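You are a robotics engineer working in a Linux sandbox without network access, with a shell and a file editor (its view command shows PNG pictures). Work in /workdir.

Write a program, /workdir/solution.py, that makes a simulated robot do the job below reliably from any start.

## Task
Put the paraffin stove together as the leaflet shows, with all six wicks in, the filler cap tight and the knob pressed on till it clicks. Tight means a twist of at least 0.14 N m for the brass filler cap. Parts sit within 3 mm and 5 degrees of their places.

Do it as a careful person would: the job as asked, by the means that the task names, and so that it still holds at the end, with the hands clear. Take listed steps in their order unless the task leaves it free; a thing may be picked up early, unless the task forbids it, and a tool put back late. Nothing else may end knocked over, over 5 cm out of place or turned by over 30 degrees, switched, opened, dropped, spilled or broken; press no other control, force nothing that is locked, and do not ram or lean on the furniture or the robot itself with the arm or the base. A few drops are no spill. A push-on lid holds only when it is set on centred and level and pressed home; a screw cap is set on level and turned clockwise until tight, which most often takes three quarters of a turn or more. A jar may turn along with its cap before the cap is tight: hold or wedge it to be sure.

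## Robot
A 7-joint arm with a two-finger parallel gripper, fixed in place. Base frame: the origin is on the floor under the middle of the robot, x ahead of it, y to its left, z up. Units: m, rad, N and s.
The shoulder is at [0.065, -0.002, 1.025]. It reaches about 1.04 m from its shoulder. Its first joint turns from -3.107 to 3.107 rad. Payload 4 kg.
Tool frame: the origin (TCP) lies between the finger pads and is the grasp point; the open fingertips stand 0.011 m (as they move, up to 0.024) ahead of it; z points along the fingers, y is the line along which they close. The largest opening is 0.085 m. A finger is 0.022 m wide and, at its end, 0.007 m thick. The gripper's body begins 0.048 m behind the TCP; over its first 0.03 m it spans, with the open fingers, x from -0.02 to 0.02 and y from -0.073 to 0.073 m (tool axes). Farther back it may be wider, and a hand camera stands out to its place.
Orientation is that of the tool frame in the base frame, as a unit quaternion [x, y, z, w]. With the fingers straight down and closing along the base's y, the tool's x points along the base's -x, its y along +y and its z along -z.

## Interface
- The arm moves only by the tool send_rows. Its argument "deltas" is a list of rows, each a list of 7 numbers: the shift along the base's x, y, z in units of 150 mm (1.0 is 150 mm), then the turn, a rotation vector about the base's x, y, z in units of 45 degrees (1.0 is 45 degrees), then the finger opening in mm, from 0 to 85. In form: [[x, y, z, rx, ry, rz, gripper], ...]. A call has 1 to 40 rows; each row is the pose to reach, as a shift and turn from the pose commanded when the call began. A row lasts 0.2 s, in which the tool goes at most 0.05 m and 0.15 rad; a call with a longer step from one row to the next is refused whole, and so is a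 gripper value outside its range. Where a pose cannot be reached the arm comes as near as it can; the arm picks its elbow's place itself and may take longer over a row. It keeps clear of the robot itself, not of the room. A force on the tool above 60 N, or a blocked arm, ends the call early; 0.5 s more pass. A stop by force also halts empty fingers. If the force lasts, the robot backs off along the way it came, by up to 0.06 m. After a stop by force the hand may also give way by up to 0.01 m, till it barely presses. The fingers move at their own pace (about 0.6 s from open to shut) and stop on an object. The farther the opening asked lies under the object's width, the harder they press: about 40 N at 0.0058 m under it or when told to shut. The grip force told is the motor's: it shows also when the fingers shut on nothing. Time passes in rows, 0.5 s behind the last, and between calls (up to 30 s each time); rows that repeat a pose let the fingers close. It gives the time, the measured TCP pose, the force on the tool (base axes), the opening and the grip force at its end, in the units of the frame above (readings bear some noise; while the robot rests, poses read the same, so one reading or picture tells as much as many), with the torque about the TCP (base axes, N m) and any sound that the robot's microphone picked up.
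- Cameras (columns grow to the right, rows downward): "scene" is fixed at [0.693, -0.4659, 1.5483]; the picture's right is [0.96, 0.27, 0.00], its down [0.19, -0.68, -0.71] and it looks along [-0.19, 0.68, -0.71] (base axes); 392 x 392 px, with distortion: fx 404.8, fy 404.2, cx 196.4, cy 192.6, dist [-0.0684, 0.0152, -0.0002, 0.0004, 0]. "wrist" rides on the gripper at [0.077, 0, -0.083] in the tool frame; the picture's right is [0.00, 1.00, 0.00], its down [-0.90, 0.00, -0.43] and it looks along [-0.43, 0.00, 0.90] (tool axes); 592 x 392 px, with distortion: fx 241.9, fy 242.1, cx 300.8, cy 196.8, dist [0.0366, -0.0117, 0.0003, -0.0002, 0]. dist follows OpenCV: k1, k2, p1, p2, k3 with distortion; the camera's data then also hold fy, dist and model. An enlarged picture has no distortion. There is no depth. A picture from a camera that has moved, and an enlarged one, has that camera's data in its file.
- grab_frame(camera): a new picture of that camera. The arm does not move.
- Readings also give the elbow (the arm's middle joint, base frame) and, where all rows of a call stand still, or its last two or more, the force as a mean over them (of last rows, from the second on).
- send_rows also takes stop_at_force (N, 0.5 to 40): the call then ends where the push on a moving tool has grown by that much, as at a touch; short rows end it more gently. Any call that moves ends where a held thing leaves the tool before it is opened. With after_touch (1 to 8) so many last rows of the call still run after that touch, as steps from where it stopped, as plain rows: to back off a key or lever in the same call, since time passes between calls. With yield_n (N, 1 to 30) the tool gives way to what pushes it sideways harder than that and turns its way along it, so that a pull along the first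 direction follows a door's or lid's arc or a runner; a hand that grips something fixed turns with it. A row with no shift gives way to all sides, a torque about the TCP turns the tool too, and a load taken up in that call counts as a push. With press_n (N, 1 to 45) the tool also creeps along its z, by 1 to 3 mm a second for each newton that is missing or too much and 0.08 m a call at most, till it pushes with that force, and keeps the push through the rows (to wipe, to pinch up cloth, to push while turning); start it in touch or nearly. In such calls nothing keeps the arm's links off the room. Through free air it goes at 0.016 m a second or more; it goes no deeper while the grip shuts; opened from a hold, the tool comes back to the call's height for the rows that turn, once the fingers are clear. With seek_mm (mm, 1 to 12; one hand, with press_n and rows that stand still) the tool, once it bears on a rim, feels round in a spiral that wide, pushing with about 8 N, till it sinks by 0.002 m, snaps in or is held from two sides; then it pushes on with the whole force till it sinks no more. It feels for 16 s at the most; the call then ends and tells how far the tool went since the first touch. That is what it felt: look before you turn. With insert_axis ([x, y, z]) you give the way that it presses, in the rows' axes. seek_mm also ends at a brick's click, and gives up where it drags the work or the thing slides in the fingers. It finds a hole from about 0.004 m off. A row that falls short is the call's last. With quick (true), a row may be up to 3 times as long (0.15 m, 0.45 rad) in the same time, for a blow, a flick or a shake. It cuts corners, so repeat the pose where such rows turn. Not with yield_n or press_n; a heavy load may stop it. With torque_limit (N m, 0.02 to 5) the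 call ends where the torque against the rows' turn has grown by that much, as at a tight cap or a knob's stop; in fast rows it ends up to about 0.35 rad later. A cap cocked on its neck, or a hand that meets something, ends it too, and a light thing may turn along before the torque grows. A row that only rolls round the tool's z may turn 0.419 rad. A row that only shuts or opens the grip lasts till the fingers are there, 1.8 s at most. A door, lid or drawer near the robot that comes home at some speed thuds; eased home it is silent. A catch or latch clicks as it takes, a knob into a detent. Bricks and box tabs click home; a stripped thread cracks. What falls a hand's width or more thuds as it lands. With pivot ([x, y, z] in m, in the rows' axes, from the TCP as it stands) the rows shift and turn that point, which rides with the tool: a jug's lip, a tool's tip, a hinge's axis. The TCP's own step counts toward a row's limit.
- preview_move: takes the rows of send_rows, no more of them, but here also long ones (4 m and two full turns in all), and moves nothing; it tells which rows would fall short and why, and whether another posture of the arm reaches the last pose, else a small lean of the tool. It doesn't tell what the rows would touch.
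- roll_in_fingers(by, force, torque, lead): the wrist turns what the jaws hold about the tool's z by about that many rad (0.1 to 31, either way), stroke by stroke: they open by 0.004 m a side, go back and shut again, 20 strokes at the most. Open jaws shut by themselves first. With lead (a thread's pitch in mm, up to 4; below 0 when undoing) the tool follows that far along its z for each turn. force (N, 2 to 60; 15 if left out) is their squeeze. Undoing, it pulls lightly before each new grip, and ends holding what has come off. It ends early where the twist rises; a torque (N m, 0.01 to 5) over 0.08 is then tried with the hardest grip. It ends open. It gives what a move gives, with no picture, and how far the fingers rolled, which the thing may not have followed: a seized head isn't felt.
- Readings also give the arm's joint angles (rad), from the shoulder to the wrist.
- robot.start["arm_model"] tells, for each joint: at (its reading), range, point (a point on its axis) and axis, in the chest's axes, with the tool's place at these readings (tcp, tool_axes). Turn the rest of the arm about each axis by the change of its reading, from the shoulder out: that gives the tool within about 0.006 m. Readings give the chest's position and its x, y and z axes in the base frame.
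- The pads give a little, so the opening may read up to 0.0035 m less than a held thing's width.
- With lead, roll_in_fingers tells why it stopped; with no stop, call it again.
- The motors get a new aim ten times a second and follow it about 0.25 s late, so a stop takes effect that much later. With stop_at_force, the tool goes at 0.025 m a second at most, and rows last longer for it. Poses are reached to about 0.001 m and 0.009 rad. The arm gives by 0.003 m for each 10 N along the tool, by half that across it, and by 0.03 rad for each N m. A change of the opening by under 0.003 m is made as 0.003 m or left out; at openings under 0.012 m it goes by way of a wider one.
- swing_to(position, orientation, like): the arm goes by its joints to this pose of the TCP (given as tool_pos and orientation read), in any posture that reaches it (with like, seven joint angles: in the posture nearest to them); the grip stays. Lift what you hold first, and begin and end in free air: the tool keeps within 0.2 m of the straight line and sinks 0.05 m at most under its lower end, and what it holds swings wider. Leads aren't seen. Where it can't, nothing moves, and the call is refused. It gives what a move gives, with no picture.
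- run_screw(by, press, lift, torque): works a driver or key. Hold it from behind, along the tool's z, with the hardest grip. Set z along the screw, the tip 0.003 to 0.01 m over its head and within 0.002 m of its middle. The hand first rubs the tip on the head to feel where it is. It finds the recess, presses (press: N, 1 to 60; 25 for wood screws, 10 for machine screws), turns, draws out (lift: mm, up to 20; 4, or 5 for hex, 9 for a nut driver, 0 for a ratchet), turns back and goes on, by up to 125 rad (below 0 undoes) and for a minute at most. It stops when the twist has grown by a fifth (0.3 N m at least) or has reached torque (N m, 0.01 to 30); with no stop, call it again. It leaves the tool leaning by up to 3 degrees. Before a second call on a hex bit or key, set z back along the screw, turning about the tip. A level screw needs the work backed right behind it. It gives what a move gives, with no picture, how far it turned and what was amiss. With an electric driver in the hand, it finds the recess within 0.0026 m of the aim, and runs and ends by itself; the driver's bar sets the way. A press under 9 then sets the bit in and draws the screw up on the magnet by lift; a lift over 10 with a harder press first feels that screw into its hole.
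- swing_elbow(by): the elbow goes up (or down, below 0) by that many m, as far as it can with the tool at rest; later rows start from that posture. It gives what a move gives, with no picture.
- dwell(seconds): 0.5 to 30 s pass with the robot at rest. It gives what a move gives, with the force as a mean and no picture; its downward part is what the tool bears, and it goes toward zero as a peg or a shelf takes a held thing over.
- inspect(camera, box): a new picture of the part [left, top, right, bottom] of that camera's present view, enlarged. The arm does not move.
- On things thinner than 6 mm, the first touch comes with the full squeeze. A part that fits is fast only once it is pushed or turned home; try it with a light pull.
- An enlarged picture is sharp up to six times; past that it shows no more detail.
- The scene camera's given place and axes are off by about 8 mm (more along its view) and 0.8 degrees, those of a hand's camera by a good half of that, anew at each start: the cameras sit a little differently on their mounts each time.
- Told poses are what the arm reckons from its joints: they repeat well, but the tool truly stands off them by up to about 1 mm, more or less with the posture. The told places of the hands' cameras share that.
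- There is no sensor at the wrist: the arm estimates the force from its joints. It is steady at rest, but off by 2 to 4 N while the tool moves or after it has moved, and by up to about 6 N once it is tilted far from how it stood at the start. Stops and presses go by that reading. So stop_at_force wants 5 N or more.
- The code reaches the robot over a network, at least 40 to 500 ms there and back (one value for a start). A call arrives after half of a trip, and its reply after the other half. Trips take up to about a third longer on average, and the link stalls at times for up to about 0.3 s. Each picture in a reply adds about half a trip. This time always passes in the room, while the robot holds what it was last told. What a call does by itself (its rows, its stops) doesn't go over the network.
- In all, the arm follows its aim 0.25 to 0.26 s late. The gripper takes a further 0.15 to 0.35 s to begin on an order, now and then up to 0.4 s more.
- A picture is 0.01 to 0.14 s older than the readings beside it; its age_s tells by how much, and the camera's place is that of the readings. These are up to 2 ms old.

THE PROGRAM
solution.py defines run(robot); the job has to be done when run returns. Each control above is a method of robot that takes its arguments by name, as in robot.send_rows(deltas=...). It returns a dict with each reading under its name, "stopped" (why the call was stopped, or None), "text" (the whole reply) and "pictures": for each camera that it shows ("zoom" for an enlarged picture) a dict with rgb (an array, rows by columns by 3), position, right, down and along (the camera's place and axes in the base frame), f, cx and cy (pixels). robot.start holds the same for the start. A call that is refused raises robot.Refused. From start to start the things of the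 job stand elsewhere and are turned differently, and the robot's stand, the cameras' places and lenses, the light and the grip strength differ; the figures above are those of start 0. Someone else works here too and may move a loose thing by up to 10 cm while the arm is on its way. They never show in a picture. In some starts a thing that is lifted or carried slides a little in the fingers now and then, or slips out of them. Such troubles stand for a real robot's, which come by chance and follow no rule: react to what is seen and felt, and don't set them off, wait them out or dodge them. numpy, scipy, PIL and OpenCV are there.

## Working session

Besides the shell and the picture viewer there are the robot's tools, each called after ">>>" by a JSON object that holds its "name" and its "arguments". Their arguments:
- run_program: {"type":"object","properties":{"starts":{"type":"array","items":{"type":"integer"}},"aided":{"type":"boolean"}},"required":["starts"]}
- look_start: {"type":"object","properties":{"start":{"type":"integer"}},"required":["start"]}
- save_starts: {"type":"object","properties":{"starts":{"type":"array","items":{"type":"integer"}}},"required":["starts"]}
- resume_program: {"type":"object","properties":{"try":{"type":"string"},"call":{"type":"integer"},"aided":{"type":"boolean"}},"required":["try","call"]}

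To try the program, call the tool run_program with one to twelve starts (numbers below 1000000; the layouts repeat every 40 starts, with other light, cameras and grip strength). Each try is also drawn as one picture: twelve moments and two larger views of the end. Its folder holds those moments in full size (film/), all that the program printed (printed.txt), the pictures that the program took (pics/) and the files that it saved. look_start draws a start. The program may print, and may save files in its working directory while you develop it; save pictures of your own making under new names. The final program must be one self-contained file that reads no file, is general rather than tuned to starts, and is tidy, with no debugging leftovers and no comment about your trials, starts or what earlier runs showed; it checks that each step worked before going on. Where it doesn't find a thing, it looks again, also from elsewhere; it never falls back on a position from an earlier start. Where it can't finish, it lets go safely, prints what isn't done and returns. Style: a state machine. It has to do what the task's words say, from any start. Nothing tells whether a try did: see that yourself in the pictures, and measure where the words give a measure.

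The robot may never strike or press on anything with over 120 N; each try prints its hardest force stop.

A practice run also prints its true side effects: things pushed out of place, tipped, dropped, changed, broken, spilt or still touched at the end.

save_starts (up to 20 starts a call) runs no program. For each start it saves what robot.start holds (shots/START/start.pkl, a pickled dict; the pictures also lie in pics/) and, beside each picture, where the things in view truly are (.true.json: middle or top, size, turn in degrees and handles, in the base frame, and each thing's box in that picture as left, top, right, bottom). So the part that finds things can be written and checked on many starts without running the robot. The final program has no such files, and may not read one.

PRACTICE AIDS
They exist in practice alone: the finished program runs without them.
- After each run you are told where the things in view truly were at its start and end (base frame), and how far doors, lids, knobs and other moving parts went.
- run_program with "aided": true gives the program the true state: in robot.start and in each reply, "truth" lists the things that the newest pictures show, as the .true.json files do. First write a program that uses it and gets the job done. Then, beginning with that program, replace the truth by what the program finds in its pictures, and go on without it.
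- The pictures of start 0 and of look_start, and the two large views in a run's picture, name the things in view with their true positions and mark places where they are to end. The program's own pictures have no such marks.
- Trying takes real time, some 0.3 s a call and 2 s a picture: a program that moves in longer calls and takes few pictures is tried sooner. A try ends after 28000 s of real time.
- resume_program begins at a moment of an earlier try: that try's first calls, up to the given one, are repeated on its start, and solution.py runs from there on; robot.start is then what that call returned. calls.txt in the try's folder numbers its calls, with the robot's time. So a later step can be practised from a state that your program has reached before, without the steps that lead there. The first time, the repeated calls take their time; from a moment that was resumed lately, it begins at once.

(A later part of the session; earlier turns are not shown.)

View /workdir/tmp/seq.png

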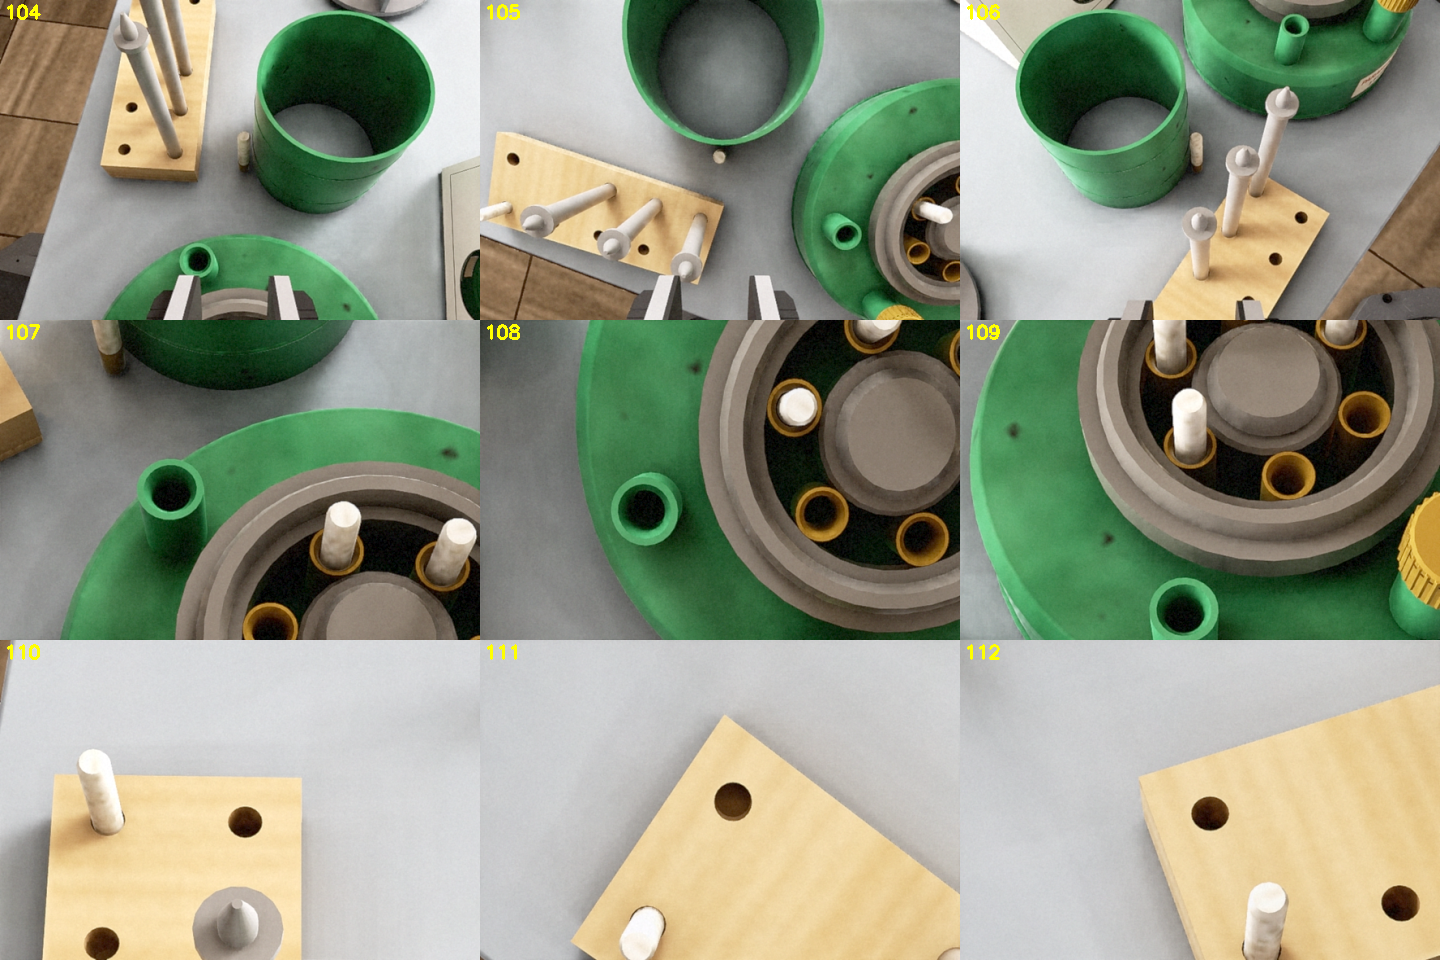

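```bash
cd /workdir; cat src/a_head.py src/b_geom.py src/c_shapes.py
```

```text
"""Puts the paraffin stove together in the leaflet's order.

Every part has a model of its edges and colours. The wrist camera finds the parts with these models, measures each
one again just before it is gripped and once more in the hand, and checks it on its seat. A state machine takes one
part after the other through find, pick, carry, seat, fasten and check.

Poses are 4 x 4 matrices in the base frame. Lengths are in metres, those in the tables of shapes in millimetres.
"""
import re
from collections import namedtuple
from functools import cached_property
from itertools import product

import cv2
import numpy as np
from scipy import ndimage
from scipy.spatial.transform import Rotation

MM = 0.001
DEG = np.pi / 180
UP = np.array([0.0, 0.0, 1.0])
SHOULDER = np.array([0.065, -0.002, 1.025])


# ---------------------------------------------------------------- geometry

def norm(v):
    return np.linalg.norm(v, axis=-1)


def unit(v):
    v = np.asarray(v, float)
    return v / np.maximum(norm(v), 1e-12)[..., None]


def wrap(angle, period=2 * np.pi):
    return (angle + period / 2) % period - period / 2


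def compass(angle):
    """Level unit vectors at these angles from the x axis."""
    return np.stack([np.cos(angle), np.sin(angle), np.zeros_like(angle, float)], -1)


def bearing(v):
    return float(np.arctan2(v[1], v[0]))


def angle_between(a, b):
    return float(np.arctan2(norm(np.cross(a, b)), np.dot(a, b)))


def flat_distance(a, b):
    return float(np.hypot(a[0] - b[0], a[1] - b[1]))


def at_height(point, z):
    return np.array([point[0], point[1], z], float)


def frame(origin=(0, 0, 0), rotvec=(0, 0, 0)):
    pose = np.eye(4)
    pose[:3, :3] = cv2.Rodrigues(np.array(rotvec, float))[0]
    pose[:3, 3] = origin
    return pose


def frames(shifts, rotvecs=None):
    poses = np.tile(np.eye(4), (len(shifts), 1, 1))
    poses[:, :3, 3] = shifts
    if rotvecs is not None:
        poses[:, :3, :3] = Rotation.from_rotvec(rotvecs).as_matrix()
    return poses


def spin(angle):
    return frame(rotvec=UP * angle)


def origin(pose):
    return pose[:3, 3].copy()


def axis(pose):
    return pose[:3, 2].copy()


def yaw(pose):
    return bearing(pose[:3, 0])


def rotvec_of(pose):
    return Rotation.from_matrix(pose[:3, :3]).as_rotvec()


def inverse(pose):
    return np.linalg.inv(pose)


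def apply(pose, points):
    return np.asarray(points) @ pose[:3, :3].T + pose[:3, 3]


def moved(pose, shift):
    pose = pose.copy()
    pose[:3, 3] += shift
    return pose


def turned(pose, rotvec, pivot):
    return frame(pivot, rotvec) @ frame(-np.asarray(pivot)) @ pose


def swing(a, b):
    """The rotation vector of the shortest turn from direction a to direction b."""
    return unit(np.cross(a, b)) * angle_between(a, b)


def grid(half, step, u=(1, 0, 0), v=(0, 1, 0)):
    """Shifts that fill a square in the plane of u and v."""
    ticks = np.arange(-round(half / step), round(half / step) + 1) * step
    return (ticks[:, None, None] * np.array(u) + ticks[None, :, None] * np.array(v)).reshape(-1, 3)


def tilt_of(pose):
    return angle_between(axis(pose), UP)


def hand_down(point, heading, pitch=0.0):
    """The tool at a point, fingers down, its camera toward heading; pitch swings the fingers to the camera's side."""
    return frame(point, UP * heading) @ frame(rotvec=(np.pi, 0, 0)) @ frame(rotvec=(0, pitch, 0))


def heading_of(tool):
    return bearing(tool[:3, 1]) + np.pi / 2


def pitch_of(tool):
    return float(np.arctan2(tool[2, 0], -tool[2, 2]))


def azimuth_of(point):
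    return bearing(point - SHOULDER)


def rod_coordinates(points, rods):
    """For each point and each rod: the distance along the rod's axis from its foot, and the offset from the axis."""
    offset = np.asarray(points)[..., None, :] - rods[:, 0:3]
    along = (offset * rods[:, 3:6]).sum(-1)
    return along, offset - along[..., None] * rods[:, 3:6]


def place_rods(pose, rods):
    """Rods are hollow cylinders, one to a row: foot (3), direction (3), length, inner radius, outer radius."""
    return np.hstack([apply(pose, rods[:, 0:3]), rods[:, 3:6] @ pose[:3, :3].T, rods[:, 6:]])


def rod_distances(points, rods):
    """How far each point is from each rod; below zero inside it."""
    along, offset = rod_coordinates(points, rods)
    radius = norm(offset)
    across = np.maximum(radius - rods[:, 8], np.where(rods[:, 7] > 0, rods[:, 7] - radius, -1))
    beyond = np.maximum(-along, along - rods[:, 6])
    return np.hypot(np.maximum(across, 0), np.maximum(beyond, 0)) + np.minimum(np.maximum(across, beyond), 0)


def columns_over(rods):
    """Upright columns that cover these rods, one to a row: x, y, radius, top."""
    columns = []
    for rod in rods:
        slant = norm(rod[3:5])
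        lower, upper = sorted([rod[0:3], rod[0:3] + rod[3:6] * rod[6]], key=lambda end: end[2])
        for x, y, z in np.linspace(upper, lower, round(slant * rod[6] / max(rod[8], 8 * MM)) + 1):
            columns.append([x, y, rod[8], z + rod[8] * slant])
    return np.reshape(columns, (-1, 4))


def behind_rods(points, eye, rods):
    """Whether the line from each point to the eye runs through one of the rods."""
    along, offset = rod_coordinates(points, rods)
    eye_along, eye_offset = rod_coordinates(eye, rods)
    rise, run = eye_along - along + 1e-12, eye_offset - offset
    ends = np.stack([-along / rise, (rods[:, 6] - along) / rise])
    first, last = np.maximum(ends.min(0), 0), np.minimum(ends.max(0), 1)
    speed = (run * run).sum(-1) + 1e-12
    nearest = -(offset * run).sum(-1) / speed
    miss = (offset * offset).sum(-1) - nearest ** 2 * speed

    def share_within(radius):
        half = np.sqrt(np.maximum(radius ** 2 - miss, 0) / speed)
        return np.maximum(np.minimum(last, nearest + half) - np.maximum(first, nearest - half), 0)

    inside = share_within(rods[:, 8] - 0.2 * MM) - share_within(rods[:, 7])
    return (inside * norm(eye - points)[:, None] > 1.5 * MM).any(1)


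def behind_boxes(points, eye, boxes):
    """Whether the line from each point to the eye runs through one of the boxes, given as pairs of corners."""
    ends = (boxes - points[:, None, None]) / (eye - points + 1e-12)[:, None, None]
    return (np.maximum(ends.min(2).max(-1), 0) < np.minimum(ends.max(2).min(-1), 1)).any(1)


# ---------------------------------------------------------------- what the things look like

COLOURS = {
    "red": lambda r, g, b: (r > 2.2 * g + 8) & (r > 2.2 * b + 8),
    "brass": lambda r, g, b: (r > 1.15 * g) & (r < 2.2 * g) & (r > 2.4 * b + 8),
    "green": lambda r, g, b: (g > 1.45 * r + 3) & (g > 1.15 * b),
    "wood": lambda r, g, b: (r > 1.02 * g) & (g > 1.15 * b) & (r < 4 * b) & (r > 90),
    "pale": lambda r, g, b: (b > 0.5 * r) & (r > 0.97 * b) & (g < 1.15 * r) & (r > 55),
    "black": lambda r, g, b: (r < 55) & (g < 45) & (b < 45) & (g < 1.3 * r + 4),
    "dull": lambda r, g, b: (r < 2 * b + 5) & (b < r + 2) & (g < 1.05 * r + 2) & (g > 0.7 * r) & (r > 20) & (r < 170),
    "drab": lambda r, g, b: (r < 1.9 * b + 10) & (b < 1.4 * r + 10) & (g < 1.25 * r + 8) & (g > 0.65 * r - 8),
    "grey": lambda r, g, b: (r < 1.5 * b + 10) & (b < 1.4 * r + 10) & (g < 1.25 * r + 8) & (g > 0.7 * r - 8),
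}
COLOURS.update({"not " + name: lambda r, g, b, test=COLOURS[name]: ~test(r, g, b) for name in ("red", "brass", "wood")})
EDGE_BINS = 8

# An edge's cue is the mix of red, green and blue that is stronger inside the edge than outside it.
ANY, LIGHT, RED, GREEN = np.zeros(3), unit([1, 1, 1]), np.array([1, 0, 0]), np.array([0, 1, 0])
REDDER, GREENER, WARMER = unit([1, -1, 0]), unit([-1, 1, 0]), unit([1, 0, -1])


def circle(count):
    return compass((np.arange(count) + 0.5) * 2 * np.pi / count)


def marks_round(radius):
    """The directions in which a circle of this radius (mm) is sampled."""
    return circle(int(np.clip(8 * np.sqrt(radius), 12, 60)))


def layer_of(colour):
    return EDGE_BINS + list(COLOURS).index(colour)


class Shape:
    """The edges, colours and solids of a rigid thing. Its z runs up its axis from its foot."""

    def __init__(self, dark=False):
        self.dark = dark                    # whether only its outline shows
        self.edges = np.zeros((0, 12))      # point, tangent, outward direction, cue
        self.sides = np.zeros((0, 5))       # radius, height, cue of points on the outline of a round side
        self.paints = np.zeros((0, 4))      # point, layer of its colour
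        self.halos = []                     # radius, layer of a colour that shows all round the thing
        self.rods = np.zeros((0, 9))
        self._surfaces = {}

    def _add_edges(self, points, tangents, outward, cue):
        rows = np.hstack(np.broadcast_arrays(points * MM, tangents, outward, cue))
        self.edges = np.vstack([self.edges, rows])
        return self

    def rim(self, radius, z, cue=ANY, at=0):
        out = marks_round(radius)
        return self._add_edges(at + out * radius + UP * z, np.cross(UP, out), out, cue)

    def line(self, a, b, outward, cue=ANY, spacing=7):
        along = np.subtract(b, a)
        return self._add_edges(np.linspace(a, b, int(norm(along) / spacing) + 2), unit(along), unit(outward), cue)

    def side(self, radius, bottom, top, cue=ANY):
        heights = np.linspace(bottom, top, int(1.5 * np.sqrt(top - bottom)) + 1)
        self.sides = np.vstack([self.sides] + [[radius * MM, z * MM, *cue] for z in heights])
        return self

    def dab(self, colour, *points):
        self.paints = np.vstack([self.paints, np.c_[np.multiply(points, MM), np.full(len(points), layer_of(colour))]])
        return self

    def paint(self, colour, radius, *heights, at=0):
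        return self.dab(colour, *[at + out * radius + UP * z for z in heights for out in marks_round(radius)[::2]])

    def halo(self, colour, radius):
        self.halos.append((radius * MM, layer_of(colour)))
        return self

    def rod(self, a, b, inner, outer):
        along = np.subtract(b, a)
        row = [*np.multiply(a, MM), *unit(along), norm(along) * MM, inner * MM, outer * MM]
        self.rods = np.vstack([self.rods, row])
        return self

    def tube(self, inner, outer, bottom, top, at=0):
        return self.rod(at + UP * bottom, at + UP * top, inner, outer)

    def include(self, other, pose):
        """Adds the rims, colours and solids of another shape at a pose."""
        turn = pose[:3, :3].T
        edges = other.edges
        self.edges = np.vstack([self.edges, np.c_[apply(pose, edges[:, 0:3]), edges[:, 3:6] @ turn,
                                                  edges[:, 6:9] @ turn, edges[:, 9:12]]])
        self.paints = np.vstack([self.paints, np.c_[apply(pose, other.paints[:, :3]), other.paints[:, 3]]])
        self.rods = np.vstack([self.rods, place_rods(pose, other.rods)])

    def edges_from(self, eye):
        """All edges as they appear from a point in the shape's own frame."""
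        rows = [self.edges]
        radius, z, cue = self.sides[:, 0:1], self.sides[:, 1:2], self.sides[:, 2:]
        aside = np.arccos(np.minimum(radius[:, 0] / max(norm(eye[:2]), 1e-6), 1))
        for sign in (-1, 1):
            out = compass(bearing(eye) + sign * aside)
            rows.append(np.hstack(np.broadcast_arrays(out * radius + UP * z, UP, out, cue))[aside > 0.5])
        return np.vstack(rows)

    def halos_from(self, eye):
        """The colour marks round the shape as it appears from a point in its own frame."""
        ring = apply(frame(rotvec=swing(UP, eye - self.middle)), circle(24))
        marks = [np.c_[self.middle + ring * radius, np.full(len(ring), layer)] for radius, layer in self.halos]
        return np.reshape(marks, (-1, 4))

    def surface(self, spacing):
        """Points on the sides and ends of the solids, at most this far apart."""
        if spacing not in self._surfaces:
            points = []
            for rod in self.rods:
                length, inner, outer = rod[6:9]
                rings = [(outer, z) for z in np.linspace(0, length, int(length / spacing) + 2)]
                rings += product(np.arange(outer - spacing, inner, -spacing), (0, length))
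                own = [circle(int(2 * np.pi * radius / spacing) + 6) * radius + UP * z for radius, z in rings]
                points.append(apply(frame(rod[0:3], swing(UP, rod[3:6])), np.vstack(own)))
            self._surfaces[spacing] = np.vstack(points)
        return self._surfaces[spacing]

    def underside(self, pose, spacing):
        """The lowest points of the shape at a pose, about this far apart."""
        points = apply(pose, self.surface(spacing))
        points = points[points[:, 2].argsort()]
        return points[np.unique(np.round(points[:, :2] / spacing) @ (1000, 1), return_index=True)[1]]

    def flipped(self, pose):
        """The pose turned end for end."""
        return pose @ turned(np.eye(4), (np.pi, 0, 0), self.middle)

    def apart(self, pose, other):
        """How far any point of the shape has to go from one pose to the other."""
        return norm(apply(pose, self.skin) - apply(other, self.skin)).max()

    @property
    def skin(self):
        return self.surface(30 * MM)

    @cached_property
    def middle(self):
        return (self.skin.min(0) + self.skin.max(0)) / 2

    @cached_property
    def extent(self):
        return norm(self.skin - self.middle).max()


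DECK = 85
TUBES = [33 * compass(angle * DEG) for angle in range(0, 360, 60)]
SOCKETS = [82 * compass(angle * DEG) for angle in (90, 210, 330)]
NECK = 84 * compass(-90 * DEG)
SPINDLE = 84 * compass(30 * DEG)
RACK_HOLES = [np.array([x, y, 5.0]) for x in range(-84, 85, 42) for y in (-22, 22)]


def strips_shape():
    """The pale strips on the sides of the wide open fingers, in the tool's frame."""
    shape = Shape()
    for side in (1, -1):
        for y, outward in ((44.2 * side, -side), (49.55 * side, side)):
            shape.line((11, y, -23), (11, y, 6), (0, outward, 0), LIGHT, 2.5)
        shape.line((11, 45.4 * side, -26.1), (11, 48.4 * side, -26.1), -UP, LIGHT, 0.5)
        shape.rod((0, 47 * side, -26), (0, 47 * side, 9), 0, 3)
    return shape


def tank_shape():
    shape = Shape().tube(0, 104, 0, 48).tube(0, 95, 48, 56).tube(0, 78, 56, 60)
    shape.tube(0, 24.5, 56, DECK).tube(0, 16.4, DECK, 92).tube(41.1, 61.5, 56, DECK).tube(47.7, 52.4, DECK, 92)
    shape.tube(0, 3, 56, 99, SPINDLE).tube(0, 7, 56, 87, SPINDLE).tube(0, 11, 56, 100, NECK)
    shape.rim(16.4, 92).rim(41.1, DECK, -LIGHT).rim(52.4, 92).rim(61.5, DECK, REDDER)
    shape.rim(104.1, 48, GREENER).rim(8.7, 100, -RED, NECK).rim(11, 100, RED, NECK)
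    shape.paint("green", 72, 62).paint("green", 92, 57).paint("brass", 10, 100, at=NECK)
    for at in TUBES:
        shape.rim(8.56, DECK, RED, at).tube(5.3, 8.56, 56, DECK, at)
    for at in SOCKETS:
        shape.rim(7.96, DECK, -GREEN, at).rim(10.6, DECK, GREEN, at).tube(6.3, 10.6, 56, DECK, at)
    return shape


def rack_shape():
    shape = Shape()
    for sign in (-1, 1):
        shape.line((-98, 40 * sign, 22), (98, 40 * sign, 22), (0, sign, 0))
        shape.line((100.5 * sign, -38, 22), (100.5 * sign, 38, 22), (sign, 0, 0))
        for y in (7.5 * sign, 22 * sign, 29 * sign):
            shape.rod((-100, y, 11), (100, y, 11), 0, 11)
    for x, y in product(range(-63, 64, 42), (-28, 0, 28)):
        shape.dab("wood", (x, y, 22))
    for x, y in [*product((-80, -30, 30, 80), (-53, 53)), *product((-113, 113), (-20, 20))]:
        shape.dab("not wood", (x, y, 0))
    return shape


def knob_shape():
    shape = Shape().tube(0, 13.9, 0, 16.5).tube(0, 12.4, 16.5, 18)
    shape.rim(13.9, 16.5, RED).rim(13.9, 0, REDDER).rim(4, 0, -RED).side(14.2, 2, 15, REDDER)
    return shape.paint("red", 10, 0, 18).paint("red", 4, 18).paint("red", 14, 8).halo("not red", 19.5)


def cap_shape():
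    shape = Shape().tube(0, 15.8, 0, 15.8).tube(0, 14.8, 15.8, 17)
    shape.rim(16, 16, RED).rim(15.8, -0.5, WARMER).rim(12, 0, -RED).side(16, 2, 14, WARMER)
    shape.paint("brass", 12, 17).paint("brass", 5, 17).paint("brass", 16, 8).paint("brass", 14.5, 0)
    return shape.halo("not brass", 21)


def wick_shape():
    shape = Shape().tube(0, 5, 3, 52).tube(0, 4, 0, 54)
    shape.rim(4, 54.2).rim(4.95, 16.6).rim(5, 3.8).side(4.75, 19, 51).side(4.85, 5, 15)
    return shape.paint("pale", 2.5, 54).paint("pale", 5, 28, 38, 48).paint("brass", 5, 5, 9, 13)


def inner_shape():
    shape = Shape().tube(0, 23, 0, 59).tube(0, 22, 59, 60)
    shape.rim(21.9, 60.2).rim(23, 58).rim(22.9, 0).rim(20, 0).side(23, 4, 56)
    return shape.paint("dull", 17, 60).paint("dull", 8, 60).paint("grey", 23, 20, 40)


def outer_shape():
    shape = Shape().tube(41.5, 44.4, 0, 70)
    shape.rim(41.5, 70).rim(44.4, 70).rim(41.5, 0).rim(44.4, 0).side(44.4, 4, 66)
    return shape.paint("drab", 43, 0, 70)


def chimney_shape():
    shape = Shape().tube(56.1, 59, 0, 95)
    shape.rim(56.1, 95, -GREEN).rim(59, 95).rim(56.1, 0, -GREENER).rim(59, 0, GREENER).side(59, 4, 91, GREENER)
    return shape.paint("green", 57.5, 0, 95).paint("green", 59, 45).paint("green", 56, 45)


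def leg_shape():
    shape = Shape().tube(0, 6, 0, 132).tube(0, 9, 132, 135).tube(0, 4, 135, 139).tube(0, 2, 139, 147)
    shape.rim(8.9, 135).rim(8.9, 132).rim(4.1, 135.4).rim(1, 147).rim(6, 1.8).side(5.95, 4, 66).side(5.95, 70, 128)
    for z in range(137, 147):
        shape.side(np.interp(z, (139, 147), (4, 1)), z, z)
    return shape.paint("grey", 6.5, 135).paint("grey", 6, 110)


def ring_shape():
    shape = Shape(dark=True).tube(61.9, 76, 0, 4).tube(88, 104.8, 0, 4).tube(101.4, 104.8, 4, 16.6)
    shape.rim(61.9, 0, LIGHT).rim(61.9, 4, LIGHT).rim(104.8, 16.6, -LIGHT).rim(104.8, 0, -LIGHT)
    for at in SOCKETS:
        shape.rim(4.3, 2, LIGHT, at)
    return shape.paint("black", 70, 0, 4).paint("black", 95, 0, 4)


def pan_shape():
    shape = Shape().tube(52.7, 60, 0, 8.5).tube(52.7, 71, 8.5, 10.6)
    shape.rim(52.7, 10.6).rim(71, 10.6).paint("grey", 62, 10.6)
    for quarter in range(4):
        along, across = compass(quarter * 90 * DEG), compass((quarter + 1) * 90 * DEG)
        shape.rod(UP * 28.5, UP * 28.5 + along * 71, 0, 2.5).rod(UP * 20, UP * 20 + along * 71, 0, 2.5)
        for out in (across, -across):
            shape.line(along * 8 + out * 2.5 + UP * 31, along * 68 + out * 2.5 + UP * 31, out)
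    return shape


# A way to hold a part. The pads close on the point contact (mm), where the part is width (mm) thick. They close along
# the shape's y, and the angle between the fingers and the part's axis lies within leans; or, rolled, along its axis.
# The hand may come slewed (a rotation vector) where the closing jaws turn the part into line. Angles are in degrees.
Hold = namedtuple("Hold", "leans contact width cost slew roll", defaults=(0, (0, 0, 0), 0))


def by_the_sides(leans, width, *heights):
    return [Hold(leans, (0, 0, z), width, 0.5 * rank) for rank, z in enumerate(heights)]


def by_the_ends(length):
    return [Hold((0, 0), (0, 0, length / 2), length, 1, roll=roll) for roll in (90, -90)]


def by_the_wall(leans, radius, z, width, cant=0):
    return [Hold(leans, (0, side * radius, z), width, 0.3 * cant, (-side * cant, 0, 0)) for side in (1, -1)]


class Kind:
    """A kind of thing and how it is handled.

    symmetry: the turn (degrees) about its axis after which it looks the same; 0 if it is round.
    lean: the angle (degrees) between the fingers and its axis that suits it best.
    grip_turn: its holds are as good after any turn about its axis by a multiple of this angle (degrees).
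    tilts: the angles (degrees) between its axis and the vertical at which it rests on a bare table.
    reversible: whether its two ends are alike.
    sure: the score at which a match of it ends a search.
    """

    def __init__(self, name, shape, holds=(), symmetry=0, lean=10, grip_turn=15, tilts=(0, 90, 180), reversible=False,
                 sure=0.58):
        self.name, self.shape, self.holds, self.tilts, self.reversible = name, shape, holds, tilts, reversible
        self.symmetry, self.lean, self.grip_turn, self.sure = symmetry * DEG, lean * DEG, grip_turn * DEG, sure


TANK = Kind("tank", tank_shape(), symmetry=360, tilts=[0])
RACK = Kind("rack", rack_shape(), symmetry=180, tilts=[0])
KNOB = Kind("knob", knob_shape(),
            by_the_sides((0, 120), 27.5, 11) + by_the_sides((125, 180), 27.5, 7) + by_the_ends(18))
CAP = Kind("filler cap", cap_shape(),
           by_the_sides((0, 120), 31.6, 10.5) + by_the_sides((125, 180), 31.6, 6.5) + by_the_ends(17))
WICK = Kind("wick", wick_shape(), lean=15, sure=0.45,
            holds=[*by_the_sides((0, 30), 10, 48), *by_the_sides((35, 130), 10, 42, 50, 28, 8),
                   *by_the_sides((135, 180), 10, 8), *by_the_ends(54)])
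INNER = Kind("inner sleeve", inner_shape(), lean=0,
             holds=[*by_the_sides((0, 30), 45, 46), *by_the_sides((35, 130), 45, 40, 52, 14),
                    *by_the_sides((135, 180), 45, 16), *by_the_ends(60)])
OUTER = Kind("outer sleeve", outer_shape(), by_the_wall((0, 20), 43, 61, 4) + by_the_wall((25, 50), 43, 59, 4),
             tilts=(0, 90), reversible=True)
CHIMNEY = Kind("chimney", chimney_shape(), by_the_wall((0, 50), 57.5, 84, 2.5), tilts=(0, 90), reversible=True)
LEG = Kind("leg", leg_shape(), lean=15, tilts=(0, 88.7), sure=0.55,
           holds=by_the_sides((0, 25), 17.7, 128) + by_the_sides((55, 140), 12, 75, 105, 45, 12))
RING = Kind("top ring", ring_shape(), symmetry=120, lean=0, tilts=[0],
            holds=[*by_the_wall((5, 10), 103.1, 14.4, 2.5),
                   *(hold for cant in (0, 8, 16) for hold in by_the_wall((0, 0), 103.1, 12.5, 2.5, cant))])
PAN = Kind("pan support", pan_shape(), symmetry=90, lean=25, grip_turn=90, tilts=[0], sure=0.66,
           holds=[Hold((0, 50), (-out, 0, 20), 6, 0.1 * abs(slew) + 0.03 * (out - 24), (0, 0, slew))
                  for out in (24, 36) for slew in (0, -12, 12, -22, 22)])

# seat: where the part's foot comes to rest (mm, tank's frame). entry: its foot's height where it meets its guide.
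# drop: from how far over its seat it slides home by itself. sink: how far it goes down when it is made fast.
Step = namedtuple("Step", "kind seat entry drop sink", defaults=(0, 0))
STEPS = [
    Step(KNOB, SPINDLE + UP * 89.4, 99, sink=1.1),
    Step(CAP, NECK + UP * 92, 100, sink=4),
    *[Step(WICK, TUBES[k] + UP * 55, 85, drop=21) for k in (1, 2, 0, 3, 5, 4)],
    Step(INNER, UP * DECK, 109),
    Step(OUTER, UP * DECK, 109),
    Step(CHIMNEY, UP * DECK, 106),
    *[Step(LEG, at + UP * 55, 85, drop=14) for at in SOCKETS],
    Step(RING, UP * 190, 202),
    Step(PAN, UP * 185.5, 195),
]
```

```bash
cd /workdir; cat src/e_arm.py; cat exp/drops3.py; cat sub.py
```

```text
# ---------------------------------------------------------------- the arm

UPPER_ARM, FOREARM, WRIST_TO_TCP = 0.4208, 0.3143, 0.31
LONGEST_REACH = 0.72    # from the shoulder to the middle of the wrist
MOST_BEND = 2.0         # between the forearm and the fingers
EASY_JOINTS = np.array([0.0, 0.1, 0.0, 1.4, 0.0, 1.4, 0.0])
ROW_TURN = 0.13
GRIP_DEPTH = 8 * MM     # from the point that is gripped to the fingertips


class Trouble(Exception):
    """A step did not go as planned."""


class Slipped(Trouble):
    """The part has left the fingers."""


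class NotThere(Trouble):
    """The part is not where it was thought to be."""


class FellShort(Trouble):
    """The arm cannot take a pose from its present posture."""


def wrist_of(tool):
    """The middle of the wrist, from the shoulder."""
    return origin(tool) - WRIST_TO_TCP * axis(tool) - SHOULDER


def forearm_to(wrist):
    """The direction of the forearm with the elbow up."""
    stretch = norm(wrist)
    droop = np.arccos(np.clip((FOREARM ** 2 + stretch ** 2 - UPPER_ARM ** 2) / (2 * FOREARM * stretch), -1, 1))
    return apply(frame(rotvec=compass(bearing(wrist) + np.pi / 2) * droop), wrist / stretch)


def lean_of(tool):
    """The turn that takes the fingers from straight down to where they point."""
    return swing(-UP, axis(tool))


def twist_of(tool):
    """How far the hand is turned about its fingers, from having its camera on the side away from the robot."""
    return wrap(heading_of(frame(rotvec=-lean_of(tool)) @ tool) - azimuth_of(origin(tool)))


def strain(tool):
    """How awkward a tool pose is for the arm; infinite unless it is reached with the elbow up and the hand dipped."""
    wrist = wrist_of(tool)
    stretch = norm(wrist)
    if not 0.27 < stretch < LONGEST_REACH:
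        return np.inf
    forearm, twist = forearm_to(wrist), twist_of(tool)
    bend, hinge = angle_between(forearm, axis(tool)), np.cross(forearm, axis(tool))
    dip = hinge @ compass(bearing(wrist) + np.pi / 2)
    roll = abs(twist + wrap(np.arctan2(hinge @ tool[:3, 0], -hinge @ tool[:3, 1]) - twist))
    if bend > MOST_BEND or dip < 0.1 or max(roll, abs(twist)) > 2.8:
        return np.inf
    return (max(stretch - 0.68, 0) * 25 + max(bend - 1.7, 0) * 3 + max(0.4 - dip, 0) * 4
            + 0.15 * roll + max(roll - 2.1, 0) * 2)


def within_reach(tool, pivot=(0, 0, 0)):
    """Leans a tool pose toward the robot, about a point in the tool's frame, as far as the arm needs to reach it."""
    side = compass(azimuth_of(origin(tool)) - np.pi / 2)
    for angle in np.arange(0, 45, 2) * DEG:
        leaning = turned(tool, side * angle, apply(tool, pivot)) if angle else tool
        wrist, share = wrist_of(leaning), 0.97 if angle else 1
        if norm(wrist) < LONGEST_REACH * share and angle_between(forearm_to(wrist), axis(leaning)) < MOST_BEND * share:
            return leaning
    return tool


def drawn_back(tool, distance):
    return moved(tool, -axis(tool) * distance)


def hand_balls(width):
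    """Balls (centre in the tool frame, radius) that fill the hand at this opening."""
    tip, half = fingertip(width) / MM, width / 2 / MM
    finger = [(x, half + 3.5, tip - back, 3.8) for x in (-7.5, 0, 7.5) for back in (3.5, 10, 17, 25, 33)]
    finger += [(0, half + 7.5, tip - back, 6) for back in (13, 21, 29, 37)]
    finger += [(x, half + 7, tip - 50, 10) for x in (-9, 9)] + [(x, half / 2 + 11, -55, 10) for x in (-9, 9)]
    finger += [(0, half + 20, tip - 50, 10), (0, 38 + 0.6 * half, -50, 10), (0, 52 + 0.25 * half, -70, 12)]
    finger += [(0, 20, -75, 25), (70, 25, -168, 22)]
    body = [(0, 0, z, 47) for z in (-118, -160, -210, -260, -310)]
    body += [(84, 0, -94, 19), (57, 0, -105, 9), (-48, 0, -95, 24)]
    return np.vstack([finger, np.multiply(finger, (1, -1, 1, 1)), body]) * MM


def place_balls(pose, balls):
    return np.c_[apply(pose, balls[:, :3]), balls[:, 3]]


def blend(a, b, shares):
    """Poses between two tool poses. The hand turns the way that does not wind up its wrist."""
    azimuths = azimuth_of(origin(a)), azimuth_of(origin(b))
    start, end = (np.r_[origin(tool), apply(spin(-azimuth), lean_of(tool)), twist_of(tool), azimuth]
                  for tool, azimuth in zip((a, b), azimuths))
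    change = end - start
    change[7] = wrap(change[7])
    if abs(wrap(change[6])) < 0.5:
        change[6] = wrap(change[6])
    return [frame(values[0:3], UP * values[7]) @ frame(rotvec=values[3:6]) @ hand_down((0, 0, 0), values[6])
            for values in start + np.outer(shares, change)]


def turn_along(poses):
    return sum(norm(rotvec_of(inverse(a) @ b)) for a, b in zip(poses, poses[1:]))


class Arm:
    """The robot's controls and cameras, in poses of the base frame."""

    def __init__(self, robot):
        self.robot = robot
        self.sounds = []
        self.holding = False
        self._read(robot.start)
        self.opening = min(self.width, 0.085)
        self.mount = Mount()
        self.finder = View(robot.start["pictures"]["wrist"], self.mount)
        self.camera_in_tool = inverse(self.tool) @ self.finder.told

    def _read(self, reply):
        self.tool = self.aim = frame(reply["tool_pos"], Rotation.from_quat(reply["orientation"]).as_rotvec())
        self.force, self.width = np.array(reply["wrist_force"]), reply["gripper_width"]
        self.joints = np.array(reply["joint angles"])
        self.sounds.append(str(reply.get("heard") or ""))
        if self.holding and (self.width < 0.6 * MM or "left the tool" in (reply["stopped"] or "")):
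            self.holding = False
            raise Slipped("the part has left the fingers")
        return reply

    def has_heard(self, word):
        return any(word in sound for sound in self.sounds)

    def _send(self, poses, **options):
        """Sends one row for each pose. Gives the reason if the robot stopped, and the number of rows that it tried."""
        rows = [[*(origin(pose) - origin(self.aim)) / 0.15, *rotvec_of(pose @ inverse(self.aim)) / (np.pi / 4),
                 self.opening / MM] for pose in poses]
        reply = self._read(self.robot.send_rows(deltas=np.array(rows).tolist(), **options))
        short = re.search(r"out of reach\D*(\d+)", reply["text"])
        tried = int(short[1]) if short else len(poses)
        if short and not reply["stopped"]:
            self.aim = poses[tried - 1]
        return reply["stopped"], tried

    def follow(self, waypoints, step, leeway, **options):
        """Goes through these poses, falling short by leeway at most. Gives the reason if the robot stopped."""
        poses = []
        for a, b in zip([self.aim, *waypoints], waypoints):
            turn = turn_along(blend(a, b, np.linspace(0, 1, 5)))
            count = int(max(norm(origin(b) - origin(a)) / step, turn / ROW_TURN)) + 1
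            poses += blend(a, b, np.arange(1, count + 1) / count)
        while poses:
            batch = poses[:38 if turn_along(poses[:38]) < 2.7 else 20]
            stopped, tried = self._send(batch + batch[-1:] * (len(batch) == len(poses)), **options)
            if stopped:
                return stopped
            if norm(origin(self.aim) - origin(self.tool)) + 0.1 * turn_along([self.aim, self.tool]) > leeway:
                raise FellShort("the arm fell short")
            poses = poses[tried:]
        return None

    def move(self, *waypoints, step=0.045, leeway=0.025):
        stopped = self.follow(waypoints, step, leeway)
        if stopped:
            raise Trouble(stopped)

    def travel(self, way, step=0.045):
        """Goes a long way through free air, and lifts the elbow if it has swung aside."""
        self.move(*way, step=step)
        if abs(self.joints[2]) > 0.4:
            self._read(self.robot.swing_elbow(by=0.3))

    def feel(self, pose, limit=6):
        """Goes gently to a pose and stops at a touch. Tells whether there was one.

        The force is only an estimate, so a stop far from the pose counts once a firmer push has got no farther.
        """
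        left = np.inf
        for extra in (0, 4, 4, 4):
            if not self.follow([pose], 4 * MM, 5 * MM, stop_at_force=limit + extra):
                return False
            before, left = left, norm(origin(pose) - origin(self.tool))
            if left < 3 * MM or left > before - 1.5 * MM:
                break
        return True

    def rise(self, height):
        self.move(within_reach(moved(self.tool, UP * height)), step=0.01, leeway=np.inf)

    def nudge(self, shift):
        """Shifts the aim a little and waits, so that the force read is the one at rest."""
        self._send([moved(self.aim, shift)] * 2)

    def set_opening(self, opening):
        self.holding, self.opening = False, opening
        self._send([self.aim])

    def swing_to(self, pose, like=None):
        """Goes to a pose by the joints, ending near these angles, or else with the elbow up and the wrist unwound."""
        like = np.r_[azimuth_of(origin(pose)), EASY_JOINTS[1:6], twist_of(pose)] if like is None else like
        self._read(self.robot.swing_to(position=origin(pose).tolist(), like=like.tolist(),
                                       orientation=Rotation.from_matrix(pose[:3, :3]).as_quat().tolist()))

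    def tool_at(self, joints):
        """The tool's pose at these joint angles."""
        model, pose = self.robot.start["arm_model"], frame(self.robot.start["chest position"])
        for point, direction, change in zip(model["point"], model["axis"], joints - model["at"]):
            pose = pose @ turned(np.eye(4), unit(direction) * change, point)
        return pose @ frame(model["tcp"], Rotation.from_matrix(np.transpose(model["tool_axes"])).as_rotvec())

    def unwind(self):
        """Lifts the wrist high and then takes the easiest posture, in swings so short that their way is known."""
        easy = np.r_[azimuth_of(origin(self.tool)), EASY_JOINTS[1:]]
        for goal in (np.where([0, 1, 0, 1, 0, 0, 0], easy, self.joints), easy):
            count = int(abs(goal - self.joints).max() / 0.5) + 1
            for joints in np.linspace(self.joints, goal, count + 1)[1:]:
                self.swing_to(self.tool_at(joints), joints)

    def screw(self, turns, torque, lead):
        """Turns what lies between the fingers clockwise. Tells whether the twist rose to the torque."""
        reply = self._read(self.robot.roll_in_fingers(by=2 * np.pi * turns, force=20, torque=torque, lead=lead))
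        self.opening = min(self.width, 0.085)
        return "torque" in (reply["stopped"] or "")

    def photo(self, points=None, margin=0.0):
        """A wrist picture, enlarged to these points and a margin round them."""
        size = self.finder.size
        low, high = np.zeros(2), size
        if points is not None:
            local = apply(inverse(self.tool @ self.camera_in_tool @ self.mount.offset), points)
            pixels = np.clip(self.finder.pixels(local), 0, size)
            middle = (pixels.min(0) + pixels.max(0)) / 2
            half = np.ptp(pixels, axis=0) * 0.52 + margin * self.finder.focal / max(np.median(local[:, 2]), 0.05)
            half = size * np.clip((half / size).max(), 1 / 11, 1 / 2)
            middle = np.clip(middle, half, size - half)
            low, high = middle - half, middle + half
        reply = self.robot.inspect(camera="wrist", box=np.r_[low, high].round().astype(int).tolist())
        return View(reply["pictures"]["zoom"], self.mount, self.tool, self.width)

    def scene(self):
        return View(self.robot.grab_frame(camera="scene")["pictures"]["scene"], Mount())
DEV['skip'] = True; DEV['seed'] = 77
DEV['drops'] = {k: 1 for k in (3, 6, 11, 12, 13)}
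def sub(f,a,b,n=1):
    f=f if '/' in f else [x for x in __import__('glob').glob('/workdir/src/*.py') if x.split('/')[-1].startswith(f)][0]
    s=open(f).read(); assert a in s,(f,a); open(f,'w').write(s.replace(a,b) if n==0 else s.replace(a,b,n))
```

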